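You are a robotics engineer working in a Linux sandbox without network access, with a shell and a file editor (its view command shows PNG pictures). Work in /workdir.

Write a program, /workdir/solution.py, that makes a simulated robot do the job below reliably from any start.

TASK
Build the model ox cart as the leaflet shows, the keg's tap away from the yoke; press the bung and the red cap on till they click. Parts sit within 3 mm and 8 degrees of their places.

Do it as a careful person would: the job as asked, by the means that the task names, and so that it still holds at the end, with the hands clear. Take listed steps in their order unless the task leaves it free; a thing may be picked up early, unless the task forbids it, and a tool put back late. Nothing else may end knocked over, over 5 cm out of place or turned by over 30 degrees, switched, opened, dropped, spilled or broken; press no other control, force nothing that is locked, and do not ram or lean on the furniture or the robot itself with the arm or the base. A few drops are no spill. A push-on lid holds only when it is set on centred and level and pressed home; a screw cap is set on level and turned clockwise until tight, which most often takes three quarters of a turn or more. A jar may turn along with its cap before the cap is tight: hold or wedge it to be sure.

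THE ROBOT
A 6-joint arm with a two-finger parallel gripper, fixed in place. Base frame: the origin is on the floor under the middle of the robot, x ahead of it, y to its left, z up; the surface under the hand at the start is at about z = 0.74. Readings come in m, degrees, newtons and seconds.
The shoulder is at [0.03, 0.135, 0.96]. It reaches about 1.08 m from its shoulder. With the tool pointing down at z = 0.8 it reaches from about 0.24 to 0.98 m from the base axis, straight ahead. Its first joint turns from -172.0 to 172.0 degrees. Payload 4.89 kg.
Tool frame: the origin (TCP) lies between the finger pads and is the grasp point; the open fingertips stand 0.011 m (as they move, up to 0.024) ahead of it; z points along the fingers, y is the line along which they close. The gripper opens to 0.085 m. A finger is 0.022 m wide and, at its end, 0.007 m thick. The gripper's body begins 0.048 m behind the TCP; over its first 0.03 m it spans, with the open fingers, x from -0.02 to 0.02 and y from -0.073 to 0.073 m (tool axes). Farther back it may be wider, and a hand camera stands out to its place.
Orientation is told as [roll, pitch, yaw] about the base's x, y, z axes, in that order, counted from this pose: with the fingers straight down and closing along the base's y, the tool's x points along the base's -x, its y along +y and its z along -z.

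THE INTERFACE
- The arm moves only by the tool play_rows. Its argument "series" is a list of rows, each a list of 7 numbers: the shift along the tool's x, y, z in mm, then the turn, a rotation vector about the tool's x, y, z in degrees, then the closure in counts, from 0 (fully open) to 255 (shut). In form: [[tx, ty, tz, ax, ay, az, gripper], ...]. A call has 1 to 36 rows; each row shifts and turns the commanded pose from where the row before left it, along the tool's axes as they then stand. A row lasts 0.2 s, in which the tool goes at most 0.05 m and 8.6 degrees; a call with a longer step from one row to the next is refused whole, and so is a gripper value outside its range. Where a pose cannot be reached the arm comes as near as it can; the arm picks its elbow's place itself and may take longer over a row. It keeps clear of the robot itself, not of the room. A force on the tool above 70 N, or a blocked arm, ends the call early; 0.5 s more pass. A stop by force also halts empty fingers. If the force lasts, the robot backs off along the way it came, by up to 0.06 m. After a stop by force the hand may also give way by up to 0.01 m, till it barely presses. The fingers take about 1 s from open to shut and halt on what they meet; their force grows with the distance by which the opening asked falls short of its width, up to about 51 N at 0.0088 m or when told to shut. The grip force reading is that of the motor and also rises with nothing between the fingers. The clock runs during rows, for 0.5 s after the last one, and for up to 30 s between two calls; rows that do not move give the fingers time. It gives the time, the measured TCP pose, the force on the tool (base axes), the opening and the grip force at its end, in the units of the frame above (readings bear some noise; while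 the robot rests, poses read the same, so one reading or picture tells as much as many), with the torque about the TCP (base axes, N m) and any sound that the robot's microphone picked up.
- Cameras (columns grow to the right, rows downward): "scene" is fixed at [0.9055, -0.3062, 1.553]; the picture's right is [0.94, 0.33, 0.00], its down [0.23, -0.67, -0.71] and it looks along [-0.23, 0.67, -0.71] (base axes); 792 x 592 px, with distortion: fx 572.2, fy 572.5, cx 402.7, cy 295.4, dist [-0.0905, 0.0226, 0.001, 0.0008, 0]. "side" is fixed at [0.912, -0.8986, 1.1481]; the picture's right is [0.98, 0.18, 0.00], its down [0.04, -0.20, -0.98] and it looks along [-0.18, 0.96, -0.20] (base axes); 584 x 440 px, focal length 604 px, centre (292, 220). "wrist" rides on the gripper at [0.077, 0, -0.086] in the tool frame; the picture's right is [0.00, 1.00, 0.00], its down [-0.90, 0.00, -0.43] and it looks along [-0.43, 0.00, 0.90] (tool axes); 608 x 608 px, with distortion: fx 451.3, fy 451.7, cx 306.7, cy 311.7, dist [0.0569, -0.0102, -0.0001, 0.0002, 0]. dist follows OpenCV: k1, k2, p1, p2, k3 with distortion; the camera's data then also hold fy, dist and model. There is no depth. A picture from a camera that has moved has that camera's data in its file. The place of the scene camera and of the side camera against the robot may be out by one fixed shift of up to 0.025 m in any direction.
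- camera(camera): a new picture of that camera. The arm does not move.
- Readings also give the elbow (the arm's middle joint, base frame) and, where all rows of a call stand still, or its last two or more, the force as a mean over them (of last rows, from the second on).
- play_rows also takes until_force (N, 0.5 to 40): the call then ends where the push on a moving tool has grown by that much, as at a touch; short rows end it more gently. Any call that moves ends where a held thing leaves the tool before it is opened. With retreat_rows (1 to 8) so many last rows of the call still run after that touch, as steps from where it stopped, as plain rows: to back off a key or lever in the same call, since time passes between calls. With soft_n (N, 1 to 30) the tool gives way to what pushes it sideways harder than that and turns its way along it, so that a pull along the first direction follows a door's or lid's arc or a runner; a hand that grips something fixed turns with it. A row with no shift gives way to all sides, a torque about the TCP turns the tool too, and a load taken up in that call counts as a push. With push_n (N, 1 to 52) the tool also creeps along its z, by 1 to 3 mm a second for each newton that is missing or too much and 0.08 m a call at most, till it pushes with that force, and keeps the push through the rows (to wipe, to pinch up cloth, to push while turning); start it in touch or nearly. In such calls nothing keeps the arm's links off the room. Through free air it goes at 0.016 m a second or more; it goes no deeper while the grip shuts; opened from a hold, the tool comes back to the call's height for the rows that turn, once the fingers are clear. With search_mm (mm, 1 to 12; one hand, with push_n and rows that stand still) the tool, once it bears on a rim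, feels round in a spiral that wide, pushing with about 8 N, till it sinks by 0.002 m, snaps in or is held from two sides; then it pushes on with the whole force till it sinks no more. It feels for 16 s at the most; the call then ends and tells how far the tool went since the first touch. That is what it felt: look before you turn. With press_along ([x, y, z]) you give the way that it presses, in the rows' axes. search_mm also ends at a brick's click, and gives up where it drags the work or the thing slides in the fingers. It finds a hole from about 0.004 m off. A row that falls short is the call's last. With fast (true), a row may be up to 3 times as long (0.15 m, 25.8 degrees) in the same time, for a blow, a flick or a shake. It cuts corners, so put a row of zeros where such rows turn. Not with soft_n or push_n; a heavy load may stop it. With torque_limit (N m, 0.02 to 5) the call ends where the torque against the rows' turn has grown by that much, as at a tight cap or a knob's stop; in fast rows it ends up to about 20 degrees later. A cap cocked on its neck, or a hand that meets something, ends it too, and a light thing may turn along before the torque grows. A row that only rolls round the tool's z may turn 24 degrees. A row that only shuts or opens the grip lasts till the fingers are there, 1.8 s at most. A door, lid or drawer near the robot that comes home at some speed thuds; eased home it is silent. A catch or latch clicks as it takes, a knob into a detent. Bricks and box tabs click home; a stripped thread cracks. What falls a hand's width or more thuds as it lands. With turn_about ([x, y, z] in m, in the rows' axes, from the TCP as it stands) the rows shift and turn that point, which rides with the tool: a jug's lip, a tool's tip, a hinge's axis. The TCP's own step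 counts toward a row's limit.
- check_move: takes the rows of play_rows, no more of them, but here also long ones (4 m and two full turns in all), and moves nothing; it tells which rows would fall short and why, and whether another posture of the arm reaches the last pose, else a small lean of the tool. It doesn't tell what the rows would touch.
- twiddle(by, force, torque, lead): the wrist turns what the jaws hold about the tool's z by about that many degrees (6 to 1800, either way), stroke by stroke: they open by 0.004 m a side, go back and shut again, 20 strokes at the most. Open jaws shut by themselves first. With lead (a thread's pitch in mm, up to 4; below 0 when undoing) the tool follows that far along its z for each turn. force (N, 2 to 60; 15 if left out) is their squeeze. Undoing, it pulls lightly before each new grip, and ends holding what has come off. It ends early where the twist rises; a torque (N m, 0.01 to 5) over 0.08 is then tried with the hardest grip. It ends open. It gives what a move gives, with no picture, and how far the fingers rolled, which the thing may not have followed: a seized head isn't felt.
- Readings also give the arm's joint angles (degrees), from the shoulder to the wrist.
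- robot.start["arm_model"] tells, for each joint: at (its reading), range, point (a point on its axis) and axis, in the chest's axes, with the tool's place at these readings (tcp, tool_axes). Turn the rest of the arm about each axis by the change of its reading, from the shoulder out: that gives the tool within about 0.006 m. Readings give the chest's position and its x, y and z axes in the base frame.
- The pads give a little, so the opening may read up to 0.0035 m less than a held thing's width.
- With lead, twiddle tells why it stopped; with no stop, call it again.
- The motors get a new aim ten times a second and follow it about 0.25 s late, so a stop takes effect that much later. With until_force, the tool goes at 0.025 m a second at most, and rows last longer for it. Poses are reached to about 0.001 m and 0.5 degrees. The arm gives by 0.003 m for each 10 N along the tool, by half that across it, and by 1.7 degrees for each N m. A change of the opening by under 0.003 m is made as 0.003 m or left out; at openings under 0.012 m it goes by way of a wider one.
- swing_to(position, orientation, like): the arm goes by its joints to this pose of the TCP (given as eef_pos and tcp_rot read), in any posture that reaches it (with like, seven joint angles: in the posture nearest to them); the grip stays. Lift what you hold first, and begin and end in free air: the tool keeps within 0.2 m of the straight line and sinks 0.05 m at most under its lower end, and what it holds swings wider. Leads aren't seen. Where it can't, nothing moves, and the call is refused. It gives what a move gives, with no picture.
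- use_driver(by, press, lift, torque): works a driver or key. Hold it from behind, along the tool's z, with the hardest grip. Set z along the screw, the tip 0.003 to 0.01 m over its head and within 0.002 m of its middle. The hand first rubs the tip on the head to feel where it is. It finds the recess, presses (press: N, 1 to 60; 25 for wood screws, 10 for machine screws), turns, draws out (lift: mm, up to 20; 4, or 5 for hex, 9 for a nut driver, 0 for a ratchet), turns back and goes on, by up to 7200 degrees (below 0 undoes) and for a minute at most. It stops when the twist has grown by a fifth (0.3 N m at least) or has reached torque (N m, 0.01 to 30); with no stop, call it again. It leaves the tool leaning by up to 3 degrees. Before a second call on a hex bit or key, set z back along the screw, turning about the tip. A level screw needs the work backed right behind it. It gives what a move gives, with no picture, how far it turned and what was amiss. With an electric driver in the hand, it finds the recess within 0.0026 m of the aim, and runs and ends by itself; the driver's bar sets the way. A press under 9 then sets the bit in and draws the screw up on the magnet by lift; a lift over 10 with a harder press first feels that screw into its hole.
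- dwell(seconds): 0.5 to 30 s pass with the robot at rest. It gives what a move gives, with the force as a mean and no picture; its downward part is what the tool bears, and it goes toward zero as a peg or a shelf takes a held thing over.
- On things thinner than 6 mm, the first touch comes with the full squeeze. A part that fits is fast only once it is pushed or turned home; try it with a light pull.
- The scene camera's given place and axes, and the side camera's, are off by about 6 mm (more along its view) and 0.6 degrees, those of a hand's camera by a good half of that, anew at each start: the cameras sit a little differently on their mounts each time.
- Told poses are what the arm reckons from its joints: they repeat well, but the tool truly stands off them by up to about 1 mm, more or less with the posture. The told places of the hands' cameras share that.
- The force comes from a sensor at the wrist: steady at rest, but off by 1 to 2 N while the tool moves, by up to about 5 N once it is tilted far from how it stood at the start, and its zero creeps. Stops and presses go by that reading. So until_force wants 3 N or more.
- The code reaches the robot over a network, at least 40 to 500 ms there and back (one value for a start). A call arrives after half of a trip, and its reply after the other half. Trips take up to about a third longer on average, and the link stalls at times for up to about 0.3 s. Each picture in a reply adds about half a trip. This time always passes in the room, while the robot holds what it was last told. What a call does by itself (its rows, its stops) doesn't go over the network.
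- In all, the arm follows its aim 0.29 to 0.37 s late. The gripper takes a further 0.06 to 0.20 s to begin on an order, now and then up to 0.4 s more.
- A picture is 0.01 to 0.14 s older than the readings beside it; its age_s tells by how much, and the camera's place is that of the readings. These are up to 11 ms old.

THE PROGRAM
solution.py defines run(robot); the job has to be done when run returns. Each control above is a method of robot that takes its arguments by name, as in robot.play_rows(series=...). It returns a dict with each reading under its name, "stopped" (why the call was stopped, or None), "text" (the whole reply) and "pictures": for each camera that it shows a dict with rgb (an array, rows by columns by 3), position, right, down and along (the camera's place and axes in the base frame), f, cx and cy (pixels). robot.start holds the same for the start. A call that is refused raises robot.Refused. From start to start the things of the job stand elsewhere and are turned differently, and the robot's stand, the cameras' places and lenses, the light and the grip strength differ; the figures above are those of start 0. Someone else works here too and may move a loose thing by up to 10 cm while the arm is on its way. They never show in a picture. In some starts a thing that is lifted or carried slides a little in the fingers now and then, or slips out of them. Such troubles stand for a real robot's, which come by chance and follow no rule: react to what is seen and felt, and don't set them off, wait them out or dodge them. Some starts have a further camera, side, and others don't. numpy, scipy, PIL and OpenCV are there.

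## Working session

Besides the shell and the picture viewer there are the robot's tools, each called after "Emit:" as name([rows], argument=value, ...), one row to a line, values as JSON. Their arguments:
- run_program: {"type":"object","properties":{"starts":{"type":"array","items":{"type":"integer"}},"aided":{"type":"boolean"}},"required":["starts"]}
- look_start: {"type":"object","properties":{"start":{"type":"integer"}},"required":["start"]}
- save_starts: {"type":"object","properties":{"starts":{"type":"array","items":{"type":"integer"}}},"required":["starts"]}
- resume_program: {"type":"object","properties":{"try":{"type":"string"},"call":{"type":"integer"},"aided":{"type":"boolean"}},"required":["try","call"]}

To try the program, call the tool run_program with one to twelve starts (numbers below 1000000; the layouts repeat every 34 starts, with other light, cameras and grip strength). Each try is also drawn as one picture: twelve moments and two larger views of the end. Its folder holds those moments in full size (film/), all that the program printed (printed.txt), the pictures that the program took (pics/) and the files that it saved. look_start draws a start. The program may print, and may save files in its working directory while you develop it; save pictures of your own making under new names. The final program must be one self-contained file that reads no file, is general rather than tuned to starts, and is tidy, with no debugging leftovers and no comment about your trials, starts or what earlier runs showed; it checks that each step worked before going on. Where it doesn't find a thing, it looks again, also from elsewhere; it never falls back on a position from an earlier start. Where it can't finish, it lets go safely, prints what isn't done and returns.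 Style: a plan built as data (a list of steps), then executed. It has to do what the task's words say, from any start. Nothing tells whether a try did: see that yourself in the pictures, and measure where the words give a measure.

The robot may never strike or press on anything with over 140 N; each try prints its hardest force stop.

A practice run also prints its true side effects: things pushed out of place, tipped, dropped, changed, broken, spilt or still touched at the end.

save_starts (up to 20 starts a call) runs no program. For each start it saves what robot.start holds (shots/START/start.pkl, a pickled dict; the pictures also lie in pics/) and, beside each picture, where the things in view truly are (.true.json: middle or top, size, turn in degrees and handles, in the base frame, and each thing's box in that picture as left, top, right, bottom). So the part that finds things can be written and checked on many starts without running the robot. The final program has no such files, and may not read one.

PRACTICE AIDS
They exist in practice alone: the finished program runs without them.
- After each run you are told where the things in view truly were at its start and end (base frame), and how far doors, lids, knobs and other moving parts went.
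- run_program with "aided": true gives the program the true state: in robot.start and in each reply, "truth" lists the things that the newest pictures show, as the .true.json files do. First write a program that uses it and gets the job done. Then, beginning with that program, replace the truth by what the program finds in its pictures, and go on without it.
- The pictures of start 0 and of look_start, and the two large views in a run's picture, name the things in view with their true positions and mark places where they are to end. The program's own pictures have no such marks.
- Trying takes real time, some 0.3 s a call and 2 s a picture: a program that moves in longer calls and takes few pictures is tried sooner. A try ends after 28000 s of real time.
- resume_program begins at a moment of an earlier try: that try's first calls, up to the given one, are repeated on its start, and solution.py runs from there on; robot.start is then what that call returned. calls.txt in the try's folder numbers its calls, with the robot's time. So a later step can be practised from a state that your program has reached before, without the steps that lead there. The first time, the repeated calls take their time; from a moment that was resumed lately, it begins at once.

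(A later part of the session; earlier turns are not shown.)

```bash
cd /workdir; cat src/h_scene.py src/f_arm.py
```

```text
# ---------------------------------------------------------------- keeping track of the table

KIT = {"keg": 1, "saddle": 2, "pin": 2, "bung": 1, "cap": 1}
MIDDLE, SPAN = np.array([520.0, 520.0, TABLE]), 750

# Sweeps over the table: the hand's distance from the robot, its bearing, its yaw against that bearing, its slant.
SWEEPS = [
    [(500, b, 0, 0) for b in (80, 48, 16)] + [(790, b, 0, 0) for b in range(2, 85, 16)]
    + [(700, b, 0, 35) for b in (68, 52, 36, 20)],
    [(800, b, 90, 0) for b in range(65, -20, -16)] + [(560, b, 70, 0) for b in (-15, 10, 35, 60)]
    + [(560, b, -90, 0) for b in (100, 75, 50, 25)] + [(800, b, -90, 0) for b in range(25, 100, 16)],
]


class Thing:
    """Something on the table, the host that it sits in or on, if any, and whether its pose is in doubt."""

    def __init__(self, kind, T, host=None):
        self.kind, self.shape, self.T, self.host, self.doubted = kind, SHAPES[kind], T, host, False

    def rides(self, other):
        return self.host is not None and (self.host is other or self.host.rides(other))

    @property
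    def middle(self):
        return apply(self.T, self.shape.middle)


def looking(yaw, slant=0):
    """The hand pointing down, slanted the way that its camera looks."""
    return turn(Z, yaw) @ TOOL_DOWN @ turn(Y, -slant)


def pads_view(pictures, mount, opening):
    """The mean of some pictures, in which only the fingers stay sharp, with the camera placed to fit their pads."""
    view = View(dict(pictures[0], rgb=sum(np.float32(p["rgb"]) for p in pictures) / len(pictures)), mount)
    pads, here = pads_shape(opening), np.eye(4)
    shifts = np.array([pose(mount[:3, :3] @ v) for v in np.mgrid[-12:13, -10:11, -16:17].reshape(3, -1).T])
    view.T = inv(shifts[Trace(pads, here, view).support(shifts).argmax()]) @ mount
    view.T = inv(fit(pads, here, [view], stiffness((3, 3, 3, 0.5, 0.5, 0.5)), (), (4, 3, 2, 2), pivot=view.T[:3, 3])) @ view.T
    view.tool = here
    return view


def adjusted(mount, sights):
    """Refines the camera's mount together with the poses of sights, each a (shape, pose, views, others, spread)."""
    first, poses = [mount] + [s[1] for s in sights], [mount] + [s[1] for s in sights]
    stiff = 1 / np.square(np.concatenate([(4, 4, 4, 0.7, 0.7, 0.7)] + [s[4] for s in sights]))
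    for reach in (6, 4, 3, 2, 2):
        H, g = np.diag(stiff), stiff * np.concatenate([offset(T, U, 0 * X) for T, U in zip(poses, first)])
        for number, (shape, _, views, others, _) in enumerate(sights, 1):
            for view in views:
                view.T = view.tool @ poses[0]
                trace = Trace(shape, poses[number], view, others).search(reach)
                miss, weight, points, across = trace.errors(poses[number], max(1.5, 1.2 * reach))
                J = np.zeros((len(miss), len(stiff)))
                J[:, :6] = -gradient(points, across, view.T[:3, 3]) @ np.kron(np.eye(2), view.tool[:3, :3])
                J[:, 6 * number:6 * number + 6] = gradient(points, across, poses[number][:3, 3])
                weight = weight / (0.6 * reach) ** 2
                H, g = H + J.T @ (J * weight[:, None]), g + J.T @ (weight * miss)
        poses = [nudged(T, step) for T, step in zip(poses, np.linalg.solve(H, g).reshape(-1, 6))]
    return poses


class Scene:
    """What is known of the things, and the looking that keeps it up to date."""

    def __init__(self, robot):
        self.arm = Arm(robot)
        self.waypoint = self.arm.aim
        self.told = self.mount = inv(self.arm.at) @ camera_pose(robot.start["pictures"]["wrist"])
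        self.things, self.laid_out, self.decoys, self.palette = [], [], [], None
        self.held = self.in_hand = None

    def all(self, *kinds):
        return [t for t in self.things if t.kind in kinds]

    def bodies(self, *without):
        return [(t.shape, t.T) for t in self.things if t not in without and t is not self.held]

    def family(self, thing):
        return [t for t in self.things if t is thing or t.rides(thing)]

    def room(self, without=None):
        return Room(self.arm.kinematics, self.bodies(*self.family(without), *self.family(self.held)))

    def move(self, thing, T):
        for rider in self.things:
            if rider.host is thing:
                self.move(rider, T @ inv(thing.T) @ rider.T)
        thing.T = T

    def travel(self, T, wary=0):
        if np.isnan(self.arm.kinematics.joints(self.arm.aim)[0]):
            self.arm.line(self.waypoint)
        load = self.held and (self.held.shape, self.in_hand)
        poses = route(self.room(), self.arm.aim, T, self.arm.opening, load)
        if poses is None:
            raise Blocked("there is no free way for the arm")
        self.arm.follow(poses, wary)
        self.waypoint = T

    def view(self, picture):
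        tool = camera_pose(picture) @ inv(self.told)
        return View(picture, tool @ self.mount, tool, [(hand_shape(round(self.arm.opening), False), tool)])

    def picture(self):
        """Takes a picture. The arm's readings are made to agree with its place, which is what things are measured from."""
        picture = self.arm.picture()
        self.arm.reckon_from(camera_pose(picture) @ inv(self.told))
        return picture

    def look(self):
        return self.view(self.picture())

    def tour(self, stops):
        """Pictures from those of some tool poses that the arm can get to."""
        pictures = []
        for T in stops:
            try:
                self.travel(T)
            except Blocked:
                continue
            self.arm.open_to(85)
            pictures.append(self.picture())
        return pictures

    def sweep(self, number):
        return self.tour([pose(reach * heading(at) + (TABLE + 320) * Z, looking(at + yaw, slant))
                          for reach, at, yaw, slant in SWEEPS[number % len(SWEEPS)]])

    def vantages(self, thing, count, distance, slants=(0, 20)):
        """Tool poses from which the camera has a good look at a thing, from different sides."""
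        room, others, target, options = self.room(), self.bodies(thing), thing.middle, []
        for yaw, slant, more in itertools.product(range(0, 360, 30), slants, (0, 70, 150)):
            R = looking(yaw, slant)
            along = R @ self.mount[:3, :3] @ unit((0, -0.1, 1))
            T = pose(target - (distance + more) * along - R @ self.mount[:3, 3], R)
            options.append((0.6 * self.arm.kinematics.strain(T) + more / 50 + rotvec(R @ self.arm.aim[:3, :3].T)[2] ** 2 / 4e4, T, along))
        points = apply(thing.T, thing.shape.dots[::12])

        @functools.cache
        def flaw(number):
            T = options[number][1]
            if room.clearance(T, 85) < 19:
                return np.inf
            hidden = np.zeros(len(points), bool)
            for shape, U in others:
                hidden |= shape.hides(apply(inv(U), points), apply(inv(U) @ T, self.mount[:3, 3]))
            return 10 * hidden.mean()

        chosen = []
        for _ in range(count):
            costs = [cost + sum(max(0, 50 - angle(along, options[c][2])) / 7 for c in chosen) for cost, _, along in options]
            best = (np.inf, None)
            for number in np.argsort(costs):
                if costs[number] < best[0] and number not in chosen:
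                    best = min(best, (costs[number] + flaw(number), number), key=lambda b: b[0])
            if best[1] is not None:
                chosen.append(best[1])
        return [options[number][1] for number in chosen]

    def views_of(self, thing, count, distance, slants=(0, 20)):
        return [self.view(p) for p in self.tour(self.vantages(thing, count, distance, slants))]

    def spot(self, kind, views, centre=MIDDLE, span=SPAN, thing=None):
        """The merit and the pose of a thing in the views: of a known one, or else of one more of its kind."""
        others = self.bodies(*self.family(thing))
        fixtures = [(t.shape, t.T) for t in self.all("frame", *RACKS) if kind in PINCHES]
        starts = ([thing.T] if thing else []) + guesses(kind, views, others, fixtures, self.palette, centre, span)
        starts = [T for T in starts if all(np.linalg.norm(apply(T, SHAPES[kind].middle) - d) > 15 for d in self.decoys)]
        return best_fit(kind, starts, views, others, self.palette)

    def add_fixtures(self, views):
        for kind in ("frame", *RACKS):
            if not self.all(kind):
                value, T = self.spot(kind if kind == "frame" else "full " + kind, views)
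                if value > 0.5:
                    rack = Thing(kind, T)
                    self.things += [rack] + [Thing(RACKS[kind], T @ U, rack) for _, U in SEATS.get(RACKS.get(kind), [])]
        for _ in range(2 - len(self.all("leaflet"))):
            others = self.bodies()
            hems = guesses("hem", views, others, [], self.palette, MIDDLE, SPAN)
            value, T = max((leaflet_at(hem, views, others, self.palette) for hem in hems), key=lambda f: f[0], default=(0, None))
            if value > 0.35:
                self.things.append(Thing("leaflet", T))

    def add_parts(self, views):
        for kind, count in KIT.items():
            for _ in range(count - len(self.all(kind))):
                value, T = self.spot(kind, views)
                self.things.append(Thing(kind, T if value > 0.3 else pose(MIDDLE - 100 * Z)))

    def calibrate(self, pads, views):
        fixtures = self.all("frame", *RACKS)
        sights = [(t.shape, t.T, views, self.bodies(t), (5, 5, 1, 0.05, 0.05, 3)) for t in fixtures]
        sights.append((pads_shape(round(self.arm.opening, 1)), np.eye(4), [pads], (), (0.6, 0.6, 0.3, 0.2, 0.15, 0.4)))
        mount, *poses, shift = adjusted(self.mount, sights)
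        for thing, T in zip(fixtures, poses):
            self.move(thing, T)
        for view in views:
            view.T = view.tool @ mount
        self.mount, self.told = inv(shift) @ mount, inv(shift) @ self.told

    def survey(self):
        """Finds how the camera sits, the cart's frame, the racks, the leaflets and the loose parts."""
        pictures = self.sweep(0)
        pads = pads_view(pictures, self.told, round(self.arm.opening, 1))
        self.mount, views = pads.T, []
        for number in range(1, len(SWEEPS) + 1):
            views += [self.view(p) for p in pictures]
            self.palette = palette_from(views)
            self.add_fixtures(views)
            if len(self.all("frame", *RACKS)) > len(RACKS) or number == len(SWEEPS):
                break
            pictures = self.sweep(number)
        if not self.all("frame"):
            raise Setback("the cart's frame is not to be seen")
        views += self.views_of(self.all("frame")[0], 4, 340, [0])
        self.calibrate(pads, views)
        self.add_parts(views)
        self.laid_out = self.bodies()

    def inspect(self, thing):
        """Looks at a thing from close by. Gives the views if it is where it was thought to be, or near it."""
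        for _ in range(2):
            views = self.views_of(thing, 3 if thing.kind == "keg" else 2, 170 + 1.1 * thing.shape.radius)
            value, T = self.spot(thing.kind, views, thing.middle, 125, thing)
            if value < 0.5:
                return None
            moved = np.linalg.norm(apply(T, thing.shape.middle) - thing.middle)
            self.move(thing, T)
            if moved < 35:
                break
        thing.doubted = False
        return views

    def locate(self, thing):
        """Looks for a thing where it was last, then round about, then all over the table."""
        self.decoys = []
        if self.inspect(thing):
            return
        for number in range(-1, len(SWEEPS)):
            if number < 0:
                views, region = self.views_of(thing, 3, 400, (0, 25)), (thing.middle, 320)
            else:
                views, region = [self.view(p) for p in self.sweep(number + 1)], (MIDDLE, SPAN)
            for _ in range(3):
                value, T = self.spot(thing.kind, views, *region, thing)
                if value < 0.35:
                    break
                self.move(thing, T)
                if self.inspect(thing):
                    return
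                self.decoys.append(apply(T, thing.shape.middle))
        raise Setback(f"a {thing.kind} is not to be seen")

    def refresh(self):
        """Looks over the table for things that have been moved."""
        views = [self.view(p) for p in self.sweep(0)]
        for thing in self.things:
            others = self.bodies(thing)
            if not thing.host and thing.kind != "leaflet" and merit(thing.shape, thing.T, views, others, self.palette) < 0.4:
                value, T = self.spot(thing.kind, views, thing.middle, 130, thing)
                if value > 0.4:
                    self.move(thing, T)
        self.add_fixtures(views)

    def refit(self, thing, views, spread, others, reaches=(8, 5, 3, 2)):
        """Corrects a thing's pose from some views, and tells whether they show it there."""
        T = fit(thing.shape, thing.T, views, stiffness(spread), others, reaches)
        seen = merit(thing.shape, T, views, others, self.palette) > 0.4
        if seen:
            self.move(thing, T)
        return seen

    def known_table(self):
        """A function that tells how far places lie within the outline round all the things, where there is table for sure."""
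        sides = ConvexHull(np.concatenate([apply(T, shape.corners)[:, :2] for shape, T in self.bodies() + self.laid_out])).equations
        return lambda places: -(places[..., :2] @ sides[:, :2].T + sides[:, 2]).max(-1)

    def free_places(self, part, count):
        """Bare bits of table among the things, handy for the arm, on which a part can be laid down."""
        grid = np.c_[np.mgrid[0:1000:25, -100:1000:25].reshape(2, -1).T, np.full(40 * 44, TABLE)]
        inside = self.known_table()(grid)
        space = np.min([gaps(grid + up * Z, self.bodies(part), 200) for up in (1, 60, 120)], 0) - part.shape.radius
        costs = np.abs(np.linalg.norm(grid[:, :2], axis=1) - 640) / 8 - np.minimum(space, 80)
        costs += np.linalg.norm(grid - part.middle, axis=1) / 12 - np.minimum(inside, 70)
        costs[(space < 12) | (inside < 10 + part.shape.radius / 2)] = np.inf
        places = []
        while len(places) < count and costs.min() < np.inf:
            places.append(grid[costs.argmin()])
            costs[np.linalg.norm(grid - places[-1], axis=1) < 105] = np.inf
        return places


# ---------------------------------------------------------------- moving the arm

# How far the arm gives for each newton, along the tool's axes.
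GIVE = np.array([0.25, 0.25, 0.45])


class Setback(Exception):
    """Something went otherwise than planned; the step can be tried again."""


class Blocked(Setback):
    """No way was found for the arm, so it has not moved."""


class Room:
    """The things that the robot has to keep clear of."""

    def __init__(self, kinematics, bodies):
        self.kinematics, self.bodies = kinematics, bodies
        self.clouds = [apply(T, shape.cloud) for shape, T in bodies]
        self.boxes = np.array([(c.min(0), c.max(0)) for c in self.clouds]).reshape(-1, 2, 3)

    def around(self, points, limit):
        return np.flatnonzero(np.all((self.boxes[:, 0] < points.max(0) + limit) & (self.boxes[:, 1] > points.min(0) - limit), 1))

    def gap(self, shape, T, limit=20):
        corners = apply(T, shape.corners)
        near = self.around(corners, limit)
        if not len(near):
            return limit
        return min(gaps(np.concatenate([self.clouds[i] for i in near]), [(shape, T)], limit).min(),
                   gaps(corners, [self.bodies[i] for i in near], limit).min())

    def clearance(self, tool, opening, load=None):
        """The least distance of the arm, the hand and its load (shape, pose in the hand) from everything else."""
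        q = self.kinematics.joints(tool)
        if np.isnan(q[0]):
            return -np.inf
        elbow, first, second, third = self.kinematics.links(q)[1]
        balls = np.concatenate([np.linspace(a, b, 6) for a, b in [
            ((elbow + first) / 2, first), (first + 0.2 * (first - second), second), (second + 0.2 * (second - third), third),
            (third - 20 * tool[:3, 2], third + 40 * tool[:3, 2])]])
        found = [gaps(balls, [self.bodies[i] for i in self.around(balls, 80)], 80).min() - 58, balls[:, 2].min() - TABLE - 62]
        for shape, T in [(hand_shape(round(opening)), tool)] + ([(load[0], tool @ load[1])] if load else []):
            height = (shape.corners @ T[2, :3]).min() + T[2, 3] - TABLE
            found += [self.gap(shape, T), height + 4 * (height > 0.85)]
        return min(found)


def paced(path, longest=44.0, count=1):
    """Poses along a path over 0..1, one for each row, that start and stop gently."""
    while True:
        s = np.linspace(0, 1, count + 1)
        poses = [path(x) for x in 0.25 * s + 0.75 * s * s * (3 - 2 * s)]
        worst = max(max(d / longest, a / 7.8) for d, a in map(apart, poses, poses[1:]))
        if worst <= 1:
            return poses[1:]
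        count = int(count * min(worst, 3)) + 1


def route(room, A, B, opening, load=None):
    """Rows' poses from A to B: up as far as needed, across by the joints, and down. None if there is no way."""
    kinematics = room.kinematics

    def clear(poses, margin):
        middles = [between(a, b, 0.5) for a, b in zip(poses, poses[1:])]
        return all(room.clearance(T, opening, load) >= margin for T in poses + middles)

    def lifts(T):
        """Poses above T for as long as the way up is free, drawn in to stay in reach, or back from under something."""
        margin = min(room.clearance(T, opening, load) - 1, 3)
        found = [T]
        while found[-1][2, 3] < TABLE + 400 and len(found) < 24:
            ups = [shifted(found[-1], 25 * Z - pull * unit(T[:3, 3] * (1, 1, 0))) for pull in (0, 10, 25, 50, -25)]
            ups += [shifted(found[-1], -25 * T[:3, 2]), shifted(found[-1], Z - 25 * unit(T[:3, 2] * (1, 1, 0)))]
            up = next((U for U in ups if kinematics.joints(U)[2] > 18 and clear([found[-1], U], margin)), None)
            if up is None:
                break
            found.append(up)
        return found

    def leg(poses):
        along = lambda s: between(poses[min(int(s), len(poses) - 2)], poses[min(int(s), len(poses) - 2) + 1], s - min(int(s), len(poses) - 2))
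        return paced(lambda s: along(s * (len(poses) - 1))) if len(poses) > 1 else []

    if np.isnan(kinematics.joints(np.array([A, B]))).any():
        return None
    ups, downs = lifts(A), lifts(B)
    lowest = 180 if np.linalg.norm((A - B)[:2, 3]) > 150 else 0
    for height in TABLE + np.arange(lowest, 420, 30):
        i, j = (min(np.searchsorted([T[2, 3] for T in side], height), len(side) - 1) for side in (ups, downs))
        qa, qb = kinematics.joints(np.array([ups[i], downs[j]]))
        across = paced(lambda s: kinematics.links(qa + s * (qb - qa))[0])
        if clear([ups[i]] + across, 8 if len(across) < 4 else 16):
            return leg(ups[:i + 1]) + across + leg(downs[j::-1])
    return None


class Arm:
    """Drives the robot, and keeps track of the pose that it was last told (aim) and the one that it reads (at)."""

    def __init__(self, robot):
        self.robot, self.kinematics, self.clicked = robot, Kinematics(robot.start), False
        self.shift, self.twist = np.zeros(3), np.eye(4)
        self.read(robot.start)
        self.aim, self.closure = self.at, 0

    def reckon_from(self, T):
        """Takes T for the pose in which the tool stands, and corrects the readings by as much from now on."""
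        self.shift, self.twist = (T - self.told)[:3, 3], pose(R=self.told[:3, :3].T @ T[:3, :3])
        self.at, self.aim = T, T @ inv(self.at) @ self.aim

    def read(self, reply):
        self.told, self.opening = told_pose(reply), 1000 * reply["gripper_width"]
        self.at = shifted(self.told @ self.twist, self.shift)
        self.force = np.array(reply["contact_force"])
        self.listen(reply)

    def listen(self, reply):
        self.clicked |= bool(re.search("heard:.*(snap|click)", reply["text"]))

    def picture(self):
        reply = self.robot.camera(camera="wrist")
        self.listen(reply)
        return reply["pictures"]["wrist"]

    def play(self, poses, **options):
        """Runs through the poses, one a row, and tells whether it got to the end."""
        for first in range(0, len(poses), 36):
            some = poses[first:first + 36]
            steps = [self.twist @ inv(a) @ b @ inv(self.twist) for a, b in zip([self.aim] + some, some)]
            rows = [[*D[:3, 3].tolist(), *rotvec(D[:3, :3]).tolist(), self.closure] for D in steps]
            try:
                reply = self.robot.play_rows(series=rows, **options)
            except self.robot.Refused as refusal:
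                raise Setback(f"the robot refused a move: {refusal}")
            self.read(reply)
            if reply["stopped"] or "out of reach" in reply["text"]:
                self.aim = self.at
                return False
            self.aim = some[-1]
        return True

    def follow(self, poses, wary=0):
        """A move through free air, which over its last wary millimetres would end at a touch."""
        first = max([0] + [i + 1 for i, T in enumerate(poses) if apart(T, poses[-1])[0] >= wary])
        if wary:
            arrived = self.play(poses[:first]) and self.play(poses[first:] + poses[-1:], until_force=12)
        else:
            arrived = self.play(poses + poses[-1:])
        if not arrived:
            raise Setback("the arm was stopped on its way")
        far, turned = apart(self.aim, self.at)
        if far > 1.6 or turned > 0.8:
            self.aim = self.at
        else:
            self.aim = between(self.aim, self.at, 0.3)

    def line(self, T, longest=30.0):
        self.follow(paced(lambda s: between(self.aim, T, s), longest))

    def feel(self, T, force, step=2.5):
        """Goes straight to T in short rows, and tells whether it met something on the way."""
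        far, turned = apart(self.aim, T)
        count = int(max(far / step, turned / 2)) + 1
        return not self.play([between(self.aim, T, (i + 1) / count) for i in range(count)] + [T], until_force=force)

    def bear(self, force):
        """Shifts the aim by as much as the arm gives, so that the force on the tool comes to read as asked."""
        R = self.aim[:3, :3]
        self.play([shifted(self.aim, R @ (GIVE * (R.T @ (self.force - force))))] * 3)

    def open_to(self, opening):
        closure = int(np.clip(round((85.3 - opening) / 0.3355), 0, 255))
        if closure != self.closure:
            self.closure = closure
            self.play([self.aim])

    def shut(self):
        self.closure = 255
        self.play([self.aim, self.aim])
```

```bash
cd /workdir; cat src/e_find.py src/c_models.py
```

```text
# ---------------------------------------------------------------- finding things

def tint(rgb):
    c = np.log(rgb + 6.0)
    return np.stack([c[..., 0] - c[..., 1], c[..., 1] - c[..., 2], c.mean(-1)], -1)


def palette_from(views):
    """For each pixel code, the chance of each paint. The commonest colour at table height is the table's."""
    tints = []
    for view in views:
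        uv = np.mgrid[4:view.size[0]:8, 4:view.size[1]:8].reshape(2, -1).T
        reach = np.linalg.norm(view.on_level(uv, TABLE)[:, :2], axis=1)
        uv = uv[(reach > 550) & (reach < 900)]
        tints.append(tint(view.image[uv[:, 1], uv[:, 0]] / FINE))
    tints = np.concatenate(tints)
    table = np.median(tints, 0)
    for _ in range(12):
        weight = np.exp(-0.5 * (((tints - table) / (0.03, 0.03, 0.3)) ** 2).sum(1))
        table = weight @ tints / weight.sum()
    colours = tint(np.mgrid[2:256:4, 2:256:4, 2:256:4].reshape(3, -1).T) - table
    chances = np.zeros((len(colours), len(TINTS)), np.float32)
    for number, paint in enumerate(PAINTS):
        for share, (mean, spread, (a, b, c)) in zip((2, 0.5) if paint == "table" else (1, 0.7), TINTS[paint]):
            C = np.outer(spread, spread) * np.array([[1, a, b], [a, 1, c], [b, c, 1]])
            far = (((colours - mean) @ np.linalg.inv(C)) * (colours - mean)).sum(1)
            chances[:, number] += share * (1 + far / 8) ** -5.5 / np.sqrt(np.linalg.det(C))
    chances /= chances.sum(1, keepdims=True) + 0.3
    browns = [PAINTS.index("bed"), PAINTS.index("dark")]
    chances[:, browns] += 0.6 * chances[:, browns[::-1]]
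    chances[:, PAINTS.index("white")] = np.interp(colours[:, 1], (-0.4, -0.28, -0.16, -0.02), (0, 1, 1, 0))
    return chances


def shown_dots(shape, T, view, others):
    """Which of a shape's painted points a view shows."""
    points = apply(T, shape.dots + 0.5 * shape.normals)
    use = (unit(view.T[:3, 3] - points) * (shape.normals @ T[:3, :3].T)).sum(1) > 0.3
    use[use] = view.sees(points[use], [(shape, T), *others])
    return use


def paint_match(shape, poses, views, shown, palette):
    """For each pose, how well the colours in the views fit a shape's paints."""
    total = np.zeros(len(poses))
    for view, use in zip(views, shown):
        points = shape.dots[use] @ poses[:, :3, :3].transpose(0, 2, 1) + poses[:, None, :3, 3]
        uv = (view.project(points) + 0.5).clip(0, view.size - 1).astype(int)
        total += palette[view.code(uv), shape.paint[use]].sum(1)
    return total / max(1, np.sum(shown))


def settle(shape, T, views, others, palette, spread, seed=0):
    """Moves a rough pose, by about the spread (mm, degrees), to where the colours fit best."""
    chance = np.random.default_rng(seed)
    for scale in (1.0, 0.5):
        shown = [shown_dots(shape, T, v, others) for v in views]
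        centre, width = np.zeros(6), scale * np.array(spread, float)
        for _ in range(5):
            steps = centre + width * chance.standard_normal((48, 6))
            poses = np.tile(np.eye(4), (len(steps), 1, 1))
            poses[:, :3, :3] = Rotation.from_rotvec(steps[:, 3:], degrees=True).as_matrix() @ T[:3, :3]
            poses[:, :3, 3] = apply(T, shape.middle) + steps[:, :3] - poses[:, :3, :3] @ shape.middle
            value = paint_match(shape, poses, views, shown, palette) - 0.002 * ((steps / spread) ** 2).sum(1)
            best = steps[np.argsort(-value)[:8]]
            centre, width = best.mean(0), 0.7 * best.std(0) + 0.35 * width
        T = shifted(pivoted(T, from_rotvec(centre[3:]), shape.middle), centre[:3])
    return T


def merit(shape, T, views, others, palette):
    """From 0 to 1: how surely the views show this shape at this pose."""
    share, count = agreement(shape, T, views, others)
    match = paint_match(shape, T[None], views, [shown_dots(shape, T, v, others) for v in views], palette)[0]
    return share * min(1.0, 0.15 + 1.3 * match) * count / (count + 8)


@functools.cache
def stencils(kind):
    """For each way to rest: its pose, points on top with their paints, and points just outside the outline."""
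    shape, found = SHAPES[kind], []
    for rest in RESTS[kind][:2 if kind == "keg" else None]:
        top = np.flatnonzero((shape.normals @ rest[2, :3] > 0.5)
                             & ~shape.hides(shape.dots + 0.5 * shape.normals, apply(inv(rest), 1e4 * Z)))
        top = top[np.linspace(0, len(top) - 1, min(len(top), 36)).astype(int)]
        corners = apply(rest, shape.corners)
        ring = (corners[:, None, :2] + circle(3 + shape.radius / 12, 8)).reshape(-1, 2)
        ring = ring[np.resize(ConvexHull(ring).vertices, len(ConvexHull(ring).vertices) + 1)]
        walked = np.r_[0, np.cumsum(np.linalg.norm(np.diff(ring, axis=0), axis=1))]
        stops = np.linspace(0, walked[-1], 20, endpoint=False)
        halo = np.c_[(*(np.interp(stops, walked, c) for c in ring.T), np.full(20, min(12, corners[:, 2].mean())))]
        if kind == "hem":
            halo = np.repeat(halo[halo[:, 1] < 8], 2, 0)
        found.append((rest, apply(rest, shape.dots[top]), shape.paint[top], halo))
    return found


def footholds(xy, fixtures):
    """The level places at these points where something could lie: on the table or on top of a fixture."""
    found = []
    for level in (0, 7, 14.6, 18, 28, 104):
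        points = np.c_[xy, np.full(len(xy), TABLE + level)]
        below, above = (gaps(points + dz * Z, fixtures, 2) for dz in (-3, 3.5))
        found.append(points[((below < 0) | (level == 0)) & (above > 0)])
    return np.concatenate(found)


def guesses(kind, views, others, fixtures, palette, centre, span):
    """Rough poses within span of a centre at which the views show a thing's paints, unexplained by other things."""
    shape = SHAPES[kind]
    paints = np.unique(shape.paint)
    cell = np.clip(shape.radius / 20, 2, 5)
    count = int(2 * (span + 1.5 * shape.radius + 20) / cell)
    corner = centre[:2] - cell * count / 2
    tall = [(s, T) for s, T in others if not any(s is f for f, _ in fixtures)]
    images, chances = [], (150 * palette[:, paints]).astype(np.uint8)
    for view in views:
        seen = ~view.covered([*view.blockers, *tall])
        fresh = seen & ~view.covered(fixtures, [PAINTS[p] for p in paints])
        images.append(np.dstack([chances[view.code()] * fresh[..., None], seen * np.uint8(150)]))

    @functools.cache
    def layer(level):
        total = np.zeros((count, count, len(paints) + 1), np.uint16)
        for view, image in zip(views, images):
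            total += view.from_above(image, np.r_[corner, TABLE + 6 * level], cell, count)
        return (total[..., :-1] * (np.float32(150) / (total[..., -1:] + 60))).astype(np.uint8).reshape(-1, len(paints)).T.copy()

    def rate(places, yaws):
        rates = np.zeros((len(yaws), len(places)), np.float32)
        cells = np.round((places[:, :2] - corner) / cell).astype(int) @ (1, count)
        steps = np.array([np.round((points @ turn(Z, yaw).T)[:, :2] / cell).astype(int) @ (1, count) for yaw in yaws])
        for ground in np.unique(places[:, 2]):
            on = np.flatnonzero(places[:, 2] == ground)
            levels = np.round((points[:, 2] + ground - TABLE) / 6).astype(int)
            rates[:, on] = sum(np.float32(w / 150) * layer(level)[c].take(cells[on] + step[:, None], mode="clip")
                               for w, level, c, step in zip(weights, levels, channels, steps.T))
        return rates

    ticks = np.arange(-span, span + 1, 2 * cell)
    grid = np.stack(np.meshgrid(ticks, ticks), -1).reshape(-1, 2) + centre[:2]
    wanted = (np.linalg.norm(grid - centre[:2], axis=1) <= span + cell) & (np.linalg.norm(grid, axis=1) < REACH + shape.radius)
    places = footholds(grid[wanted], fixtures)
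    found = []
    for rest, dots, paint, halo in stencils(kind):
        points, weights = np.r_[dots, halo], np.r_[np.full(len(dots), 1 / len(dots)), np.full(len(halo), -0.7 / len(halo))]
        channels = np.searchsorted(paints, np.r_[paint, np.full(len(halo), np.bincount(paint).argmax())])
        inner, outer = np.sort(np.linalg.norm(halo[:, :2], axis=1))[[0, -1]]
        likely = places[rate(places, (0, 45, 90, 135)).max(0) > 0.03]
        yaws = np.arange(0, 360, 10.0)
        rates = rate(likely, yaws)
        for _ in range(6):
            if not rates.size or rates.max() < 0.08:
                break
            i, j = np.unravel_index(rates.argmax(), rates.shape)
            close = np.linalg.norm(likely - likely[j], axis=1) < 0.7 * outer
            alike = np.abs((yaws - yaws[i] + 180) % 360 - 180) < (50 if outer > 1.2 * inner else 181)
            rates[np.ix_(alike, close)] = -1
            fine = likely[j] + cell * np.array([(x, y, 0) for x in range(-3, 4) for y in range(-3, 4)])
            turns = yaws[i] + np.arange(-8, 9, 2)
            finer = rate(fine, turns)
            i, j = np.unravel_index(finer.argmax(), finer.shape)
            found.append((finer.max(), pose(fine[j], turn(Z, turns[i])) @ rest))
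    found.sort(key=lambda f: -f[0])
    return [T for value, T in found[:8] if value > 0.5 * found[0][0]]


def keg_turned_right(T, views, others, palette):
    """The keg's body looks alike all round and from both ends: its tap and bung hole tell how it lies."""
    trials = []
    for end, roll in itertools.product((0, 180), np.arange(0, 360, 15)):
        U = T @ pose(R=turn(Z, end) @ turn(X, roll))
        U = fit(SHAPES["fittings"], U, views, stiffness((0.3, 0.3, 0.3, 8, 0.3, 0.3), U[:3, :3]), others, (6, 3), None, 0 * X)
        trials.append((merit(SHAPES["fittings"], U, views, others, palette), U))
    return fit(SHAPES["keg"], max(trials, key=lambda t: t[0])[1], views, stiffness((2, 2, 2, 3, 3, 3)), others, (3, 2))


def best_outlined(shape, T, poses, views, others):
    """Of many poses near T, the one whose edges the views show best."""
    traces = [Trace(shape, T, view, others) for view in views]
    return poses[np.argmax(sum(t.support(poses) for t in traces if len(t.uv)))]


def leaflet_at(hem, views, others, palette):
    """How well the views show a leaflet that stands at a hem, with its print or its back to the robot, and its pose."""
    shape, found = SHAPES["leaflet"], []
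    steps = np.array([pose((x, y, 0), turn(Z, a)) for x in range(-90, 91, 5) for y in range(-18, 19, 4) for a in range(-3, 4)])
    strip = np.array([(x, y, 1.66 * y) for x in range(-200, 201, 8) for y in range(10, 60, 6)])
    for printed, side in ((True, np.eye(4)), (False, pose(190 * Y, turn(Z, 180)))):
        T = best_outlined(shape, hem @ side, hem @ steps @ side, views, others)
        T = fit(shape, T, views, stiffness((8, 8, 0.1, 0.02, 0.02, 3)), others)
        points = apply(T @ inv(side), strip)
        codes = np.concatenate([v.code(v.project(points[v.sees(points, others)]).astype(int)) for v in views])
        inked = palette[codes, PAINTS.index("dark")].sum() > 0.07 * len(codes)
        share, count = agreement(shape, T, views, others)
        found.append((share * count / (count + 60) - 0.2 * (inked != printed), T))
    return max(found, key=lambda f: f[0])


def best_fit(kind, starts, views, others, palette):
    """The best pose that can be made of some rough ones, and its merit."""
    shape, fixture = SHAPES[kind], SHAPES[kind].radius > 80

    def refined(T, spread, seed=None):
        near = [v for v in views if v.inside(v.project(apply(T, shape.middle)), -0.6 * shape.radius)]
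        if seed is not None:
            T = settle(shape, T, near, others, palette, spread, seed)
        T = fit(shape, T, near, stiffness(np.maximum(spread, (0, 0, 1, 0, 0, 0))), others)
        return merit(shape, T, near, others, palette), T, near

    level = (8, 8, 0.1, 0.02, 0.02, 6) if fixture else (3, 3, 0.1, 0.5, 0.5, 8)
    seeds = [0] if fixture else [None, 0]
    trials = [refined(T, level, seed) for T in starts for seed in seeds]
    trials.sort(key=lambda t: -t[0])
    if not trials:
        return 0.0, None
    if fixture:
        steps = np.array([shifted(pivoted(np.eye(4), turn(Z, a), shape.middle), (x, y, 0))
                          for x in range(-18, 19, 3) for y in range(-18, 19, 3) for a in np.arange(-10.5, 11, 1.5)])
        trials += [refined(best_outlined(shape, T, T @ steps, near, others), level) for _, T, near in trials[:3]]
    else:
        for seed, (_, T, _) in enumerate([trials[0]] + trials[:4]):
            value, T, near = refined(T, (3, 3, 4, 10, 10, 8), seed or None)
            trials.append((value - 0.03, T, near))
    value, T, near = max(trials, key=lambda t: t[0])
    if kind == "keg" and value > 0.3:
        T = keg_turned_right(T, near, others, palette)
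        value = merit(shape, T, near, others, palette)
    return value, T


# ---------------------------------------------------------------- the kit, its racks and the gripper

TABLE, REACH = 740.0, 1170.0
ACROSS = pose(R=np.c_[Y, Z, X])
STAKE_HOLES = [(x, y) for x in (-109, -45, 19) for y in (-41, 41)]
RACK_HOLES = [(x, y) for x in (-50, 0, 50) for y in (-25, 25)]


def frame_shape():
    s = Shape()
    s.box((-155, 155), (-100, 100), (0, 14.6), "dark")
    s.prism([(-130, -50), (39.5, -50), (62.5, -36.2), (86, -8.7), (86, 8.7), (62.5, 36.2), (39.5, 50), (-130, 50)],
            90, 104, "bed")
    s.box((86, 152.3), (-8.7, 8.7), (90, 104), "bed")
    s.box((130.4, 140.4), (-5, 5), (104, 115.6), "pale")
    s.lathe([(2.75, 115.6), (2.75, 125), (2, 126)], "pale", pose((135.4, 0, 0)))
    for hole in STAKE_HOLES:
        s.opening(circle(4.85, 16) + hole, 104)
    for x in (-73, -17):
        s.opening(rectangle(x - 5.5, x + 5.5, -14.5, 14.5), 104)
    for side in (-1, 1):
        s.lathe([(8, 50), (8, 102), (5.7, 105)], "pale", lying(side * Y, at=(-45, 0, 78)), 32)
        s.bore(3.1, side * 91.8, 0, 8, pose((-45, 0, 78), turn(Z, 90)))
    s.lathe([(12.5, -50), (12.5, 50)], None, lying(Y, at=(-45, 0, 78)))
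    s.lathe([(5.8, 14.6), (5.8, 90)], None, pose((105.5, 0, 0)))
    s.box((-65, -25), (-25, 25), (14.6, 90), seen=False)
    return s.done()


def wheel_rack_shape():
    s = Shape()
    s.box((-55, 55), (-60, 60), (0, 7), "blue")
    for y in (-49, -27, 27, 49):
        s.box((-50, 50), (y - 3.7, y + 3.7), (7, 27), "blue")
    return s.done()


def stake_rack_shape():
    s = Shape()
    s.box((-70, 140), (-45, 45), (0, 28), "blue")
    for y in (-25, 25):
        s.opening(circle(3.3, 12) + (110, y), 28)
    return s.done()


def board_shape():
    s = Shape()
    s.box((-215, 25), (-90, 90), (0, 18), "blue")
    for x in (-185, -135):
        s.opening(rectangle(x - 6, x + 6, -62.8, -33.2), 18)
    s.opening(circle(6.5, 16) + (-60, 50), 18)
    for y in (28.5, 71.5):
        s.box((-164.5, -105.5), (y - 3.5, y + 3.5), (18, 23), "blue")
    s.box((-9, 9), (-11, 11), (18, 52), "blue", seen=False)
    return s.done()


def leaflet_shape():
    s = Shape()
    s.box((-214, 214), (0, 315), (-1, 1), "white", pose((0, 0, 1), turn(X, 59)))
    s.box((-214, 214), (0, 190), (0, 2), "white")
    for x in (-140, 140):
        s.prism([(0, 0), (190, 0), (103, 171)], x - 1, x + 1, None, ACROSS, seen=False)
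    return s.done()


def hem_shape():
    """The white strip along which a leaflet's stand meets the table."""
    s = Shape()
    s.box((-214, 214), (0, 16), (0, 2), "white", seen=False)
    return s.done()


def wheel_shape():
    s = Shape()
    s.lathe([(58, -6), (58, 6)], "dark", n=64)
    s.lathe([(14, -15), (14, 15)], "bed")
    for side in (-1, 1):
        s.opening(circle(8.65), 15, lying(side * Z, Y))
    return s.done().repaint("iron", lambda x, y, z: np.hypot(x, y) > 55)


def peg_shape(head, shank, paint):
    s = Shape()
    s.lathe(head, paint)
    s.lathe(shank, paint, rings=[0])
    return s.done()


def saddle_shape():
    s = Shape()
    s.prism(mirrored([(29, 0), (29, 21), (26, 21), (13, 8)]), -7, 7, "pale", ACROSS)
    s.prism(mirrored([(11.5, -11), (14, -8.5), (14, 0)]), -4.8, 4.8, "pale", ACROSS)
    return s.done()


def keg_shape(body):
    s = Shape()
    half = [(28.5, 10), (27.8, 25), (27.4, 31.2), (25.9, 41), (25.3, 47.2), (23.9, 50.2)]
    s.lathe([(r, -x) for r, x in half[::-1]] + half, "oak" if body else None, lying(X), 48,
            [0, 1, 2, 3, 4, 7, 8, 9, 10, 11], body)
    s.bore(6.25, 0, 0, 28.5, np.eye(4))
    s.lathe([(2.9, -71), (2.9, -50.2)], "brass", lying(X, at=(0, 0, -11.2)), 12, [])
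    s.lathe([(4.4, -15), (4.4, -4)], "brass", pose((-60, 0, 0)), 12)
    s.box((-61, -59), (-7.4, 7.4), (-3.7, 3.9), "brass")
    s.lathe([(2.9, -21), (2.9, -11.2)], "brass", pose((-71, 0, 0)), 12, [0])
    return s.done().repaint("iron", lambda x, y, z: (np.abs(np.abs(np.abs(x) - 36) - 8) < 3) & (np.hypot(y, z) > 24))


def yoke_shape():
    s = Shape()
    s.prism(mirrored([(18, 0), (34, 4), (56, 4), (72, -1), (72, 13), (56, 18), (34, 18), (18, 14)]), -10, 10,
            "pale", ACROSS)
    s.opening(rectangle(-5.7, 5.7, -5.7, 5.7), 14)
    for y in (-61.2, -29, 29, 61.2):
        s.lathe([(2.2, -25), (2.2, 3)], "dark", pose((0, y, 0)), 12, [0])
    return s.done()


def cap_shape():
    s = Shape()
    s.lathe([(9, 0), (9, 12), (8.2, 15.4), (5.8, 18.1), (2.3, 19.7), (0.5, 20)], "red")
    return s.done()


def fingertip(opening):
    """How far the fingertips stand ahead of the TCP."""
    return np.sqrt(57.5 ** 2 - (opening / 2 - 5.7) ** 2) - 33.0


@functools.cache
def pads_shape(opening):
    """The two finger pads, in the tool frame."""
    s = Shape()
    a = np.radians(np.arange(0, 91, 15))
    outline = mirrored([(11, -37.4), *np.c_[6 + 5 * np.cos(a), 5 * np.sin(a) - 5]])
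    for side in (-1, 1):
        T = pose((0, side * opening / 2, fingertip(opening)), np.c_[side * X, Z, -side * Y])
        s.prism(outline, -6.5, -1.5, T=T)
        metal = len(s.lines)
        s.prism(outline, -1.5, 0, T=T)
        for line in s.lines[metal:]:
            line[:, 12] = 0
        s.box((-7, 7), (-40, -9), (-13.5, -5.5), T=T, seen=False)
        s.box((-7, 7), (-60, -38.4), (-30, -2), T=T, seen=False)
    return s.done()


@functools.cache
def hand_shape(opening, camera=True):
    """The room that the gripper takes up, in the tool frame."""
    s, w, t = Shape(), opening / 2, fingertip(opening)
    wide, back = 63 + 0.35 * min(w, 20), -63 - 0.55 * w
    for side in (-1, 1):
        T = pose(R=np.c_[side * Y, Z, side * X])
        s.box((w, w + 7.5), (t - 38, t), (-11, 11), T=T, seen=False)
        s.prism([(w + 6, t - 40), (w + 20, t - 40), (w + 14, t - 14), (w + 6, t - 6)], -9, 9, T=T, seen=False)
        s.prism([(w, t - 60), (w + 35, t - 60), (w + 35, t - 46), (w + 20, t - 35), (w, t - 38)], -16, 16,
                T=T, seen=False)
        s.solid([(y, z, x) for x in (-21, 21) for y, z in
                 [(0, -98), (42, -98), (wide, back - 9), (wide, back + 4), (w + 33, t - 50), (w + 2, t - 46), (0, -60)]], T=T)
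    if camera:
        s.lathe([(43, -200), (43, -96), (26, -66)], n=32, seen=False)
        s.solid([(x, y, z) for y in (-18, 18) for x, z in [(30, -124), (30, -100), (91, -77), (104, -108), (76, -121)]])
        s.box((-56, -20), (-21, 21), (-123, -78), seen=False)
    return s.done()


SHAPES = {
    "frame": frame_shape(), "wheel rack": wheel_rack_shape(), "stake rack": stake_rack_shape(),
    "board": board_shape(), "leaflet": leaflet_shape(), "hem": hem_shape(),
    "wheel": wheel_shape(), "saddle": saddle_shape(),
    "keg": keg_shape(True), "fittings": keg_shape(False), "yoke": yoke_shape(), "cap": cap_shape(),
    "pin": peg_shape([(6.5, 0), (6.5, 18), (4.2, 20)], [(1.1, -22), (2.75, -18), (2.75, 0)], "brass"),
    "bung": peg_shape([(9, 0), (9, 15), (7, 17)], [(4.3, -8), (5.75, -6), (5.75, 0)], "dark"),
    "stake": peg_shape([(6.5, 0), (6, 71), (4.1, 75)], [(3, -12), (4.5, -10), (4.5, 0)], "pale"),
}

# Where the racks hold things upright.
SEATS = {
    "wheel": [("wheel rack", lying(Y, at=(0, y, 65))) for y in (-38, 38)],
    "stake": [("stake rack", pose((x, y, 28))) for x, y in RACK_HOLES],
    "pin": [("stake rack", pose((110, y, 28))) for y in (-25, 25)],
    "saddle": [("board", pose((x, -48, 18))) for x in (-185, -135)],
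    "bung": [("board", pose((-60, 50, 18)))],
    "yoke": [("board", pose((0, 0, 52)))],
}
RACKS = {"board": "yoke", "stake rack": "stake", "wheel rack": "wheel"}


def stocked(rack):
    """A rack together with the parts that come in it."""
    s = Shape()
    for shape, T in [(SHAPES[rack], np.eye(4))] + [(SHAPES[RACKS[rack]], T) for _, T in SEATS[RACKS[rack]]]:
        for solid, paint in zip(shape.solids, shape.paints):
            s.solid(solid, paint, T)
        s.line(T, *np.split(shape.edges[:, :12], 4, 1), shape.edges[:, 12])
    return s.done()


SHAPES.update({"full " + rack: stocked(rack) for rack in RACKS})


def resting(kind, *turns):
    """Poses in which a thing lies on level ground, with its middle over the origin."""
    shape = SHAPES[kind]
    return [pose(-R @ shape.middle * (1, 1, 0) - (shape.corners @ R[2]).min() * Z, R) for R in turns]


UPRIGHT, ON_SIDE, ON_END, ON_HEAD = np.eye(3), turn(Y, 90), turn(X, 90), turn(Y, 180)
RESTS = {kind: resting(kind, *turns) for kind, turns in {
    **{kind: [UPRIGHT] for kind in SHAPES},
    "wheel": [UPRIGHT, ON_SIDE], "pin": [ON_SIDE], "bung": [ON_SIDE, ON_HEAD, UPRIGHT], "stake": [ON_SIDE],
    "cap": [UPRIGHT, ON_SIDE], "saddle": [UPRIGHT, ON_SIDE, ON_END, ON_HEAD], "yoke": [ON_SIDE, ON_END, ON_HEAD, UPRIGHT],
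    "keg": [ON_SIDE] + [turn(X, roll) for roll in np.arange(0, 360, 22.5)]}.items()}
STEADY_RESTS = {kind: rests[:-1] if kind in ("bung", "yoke") else rests for kind, rests in RESTS.items()}
```

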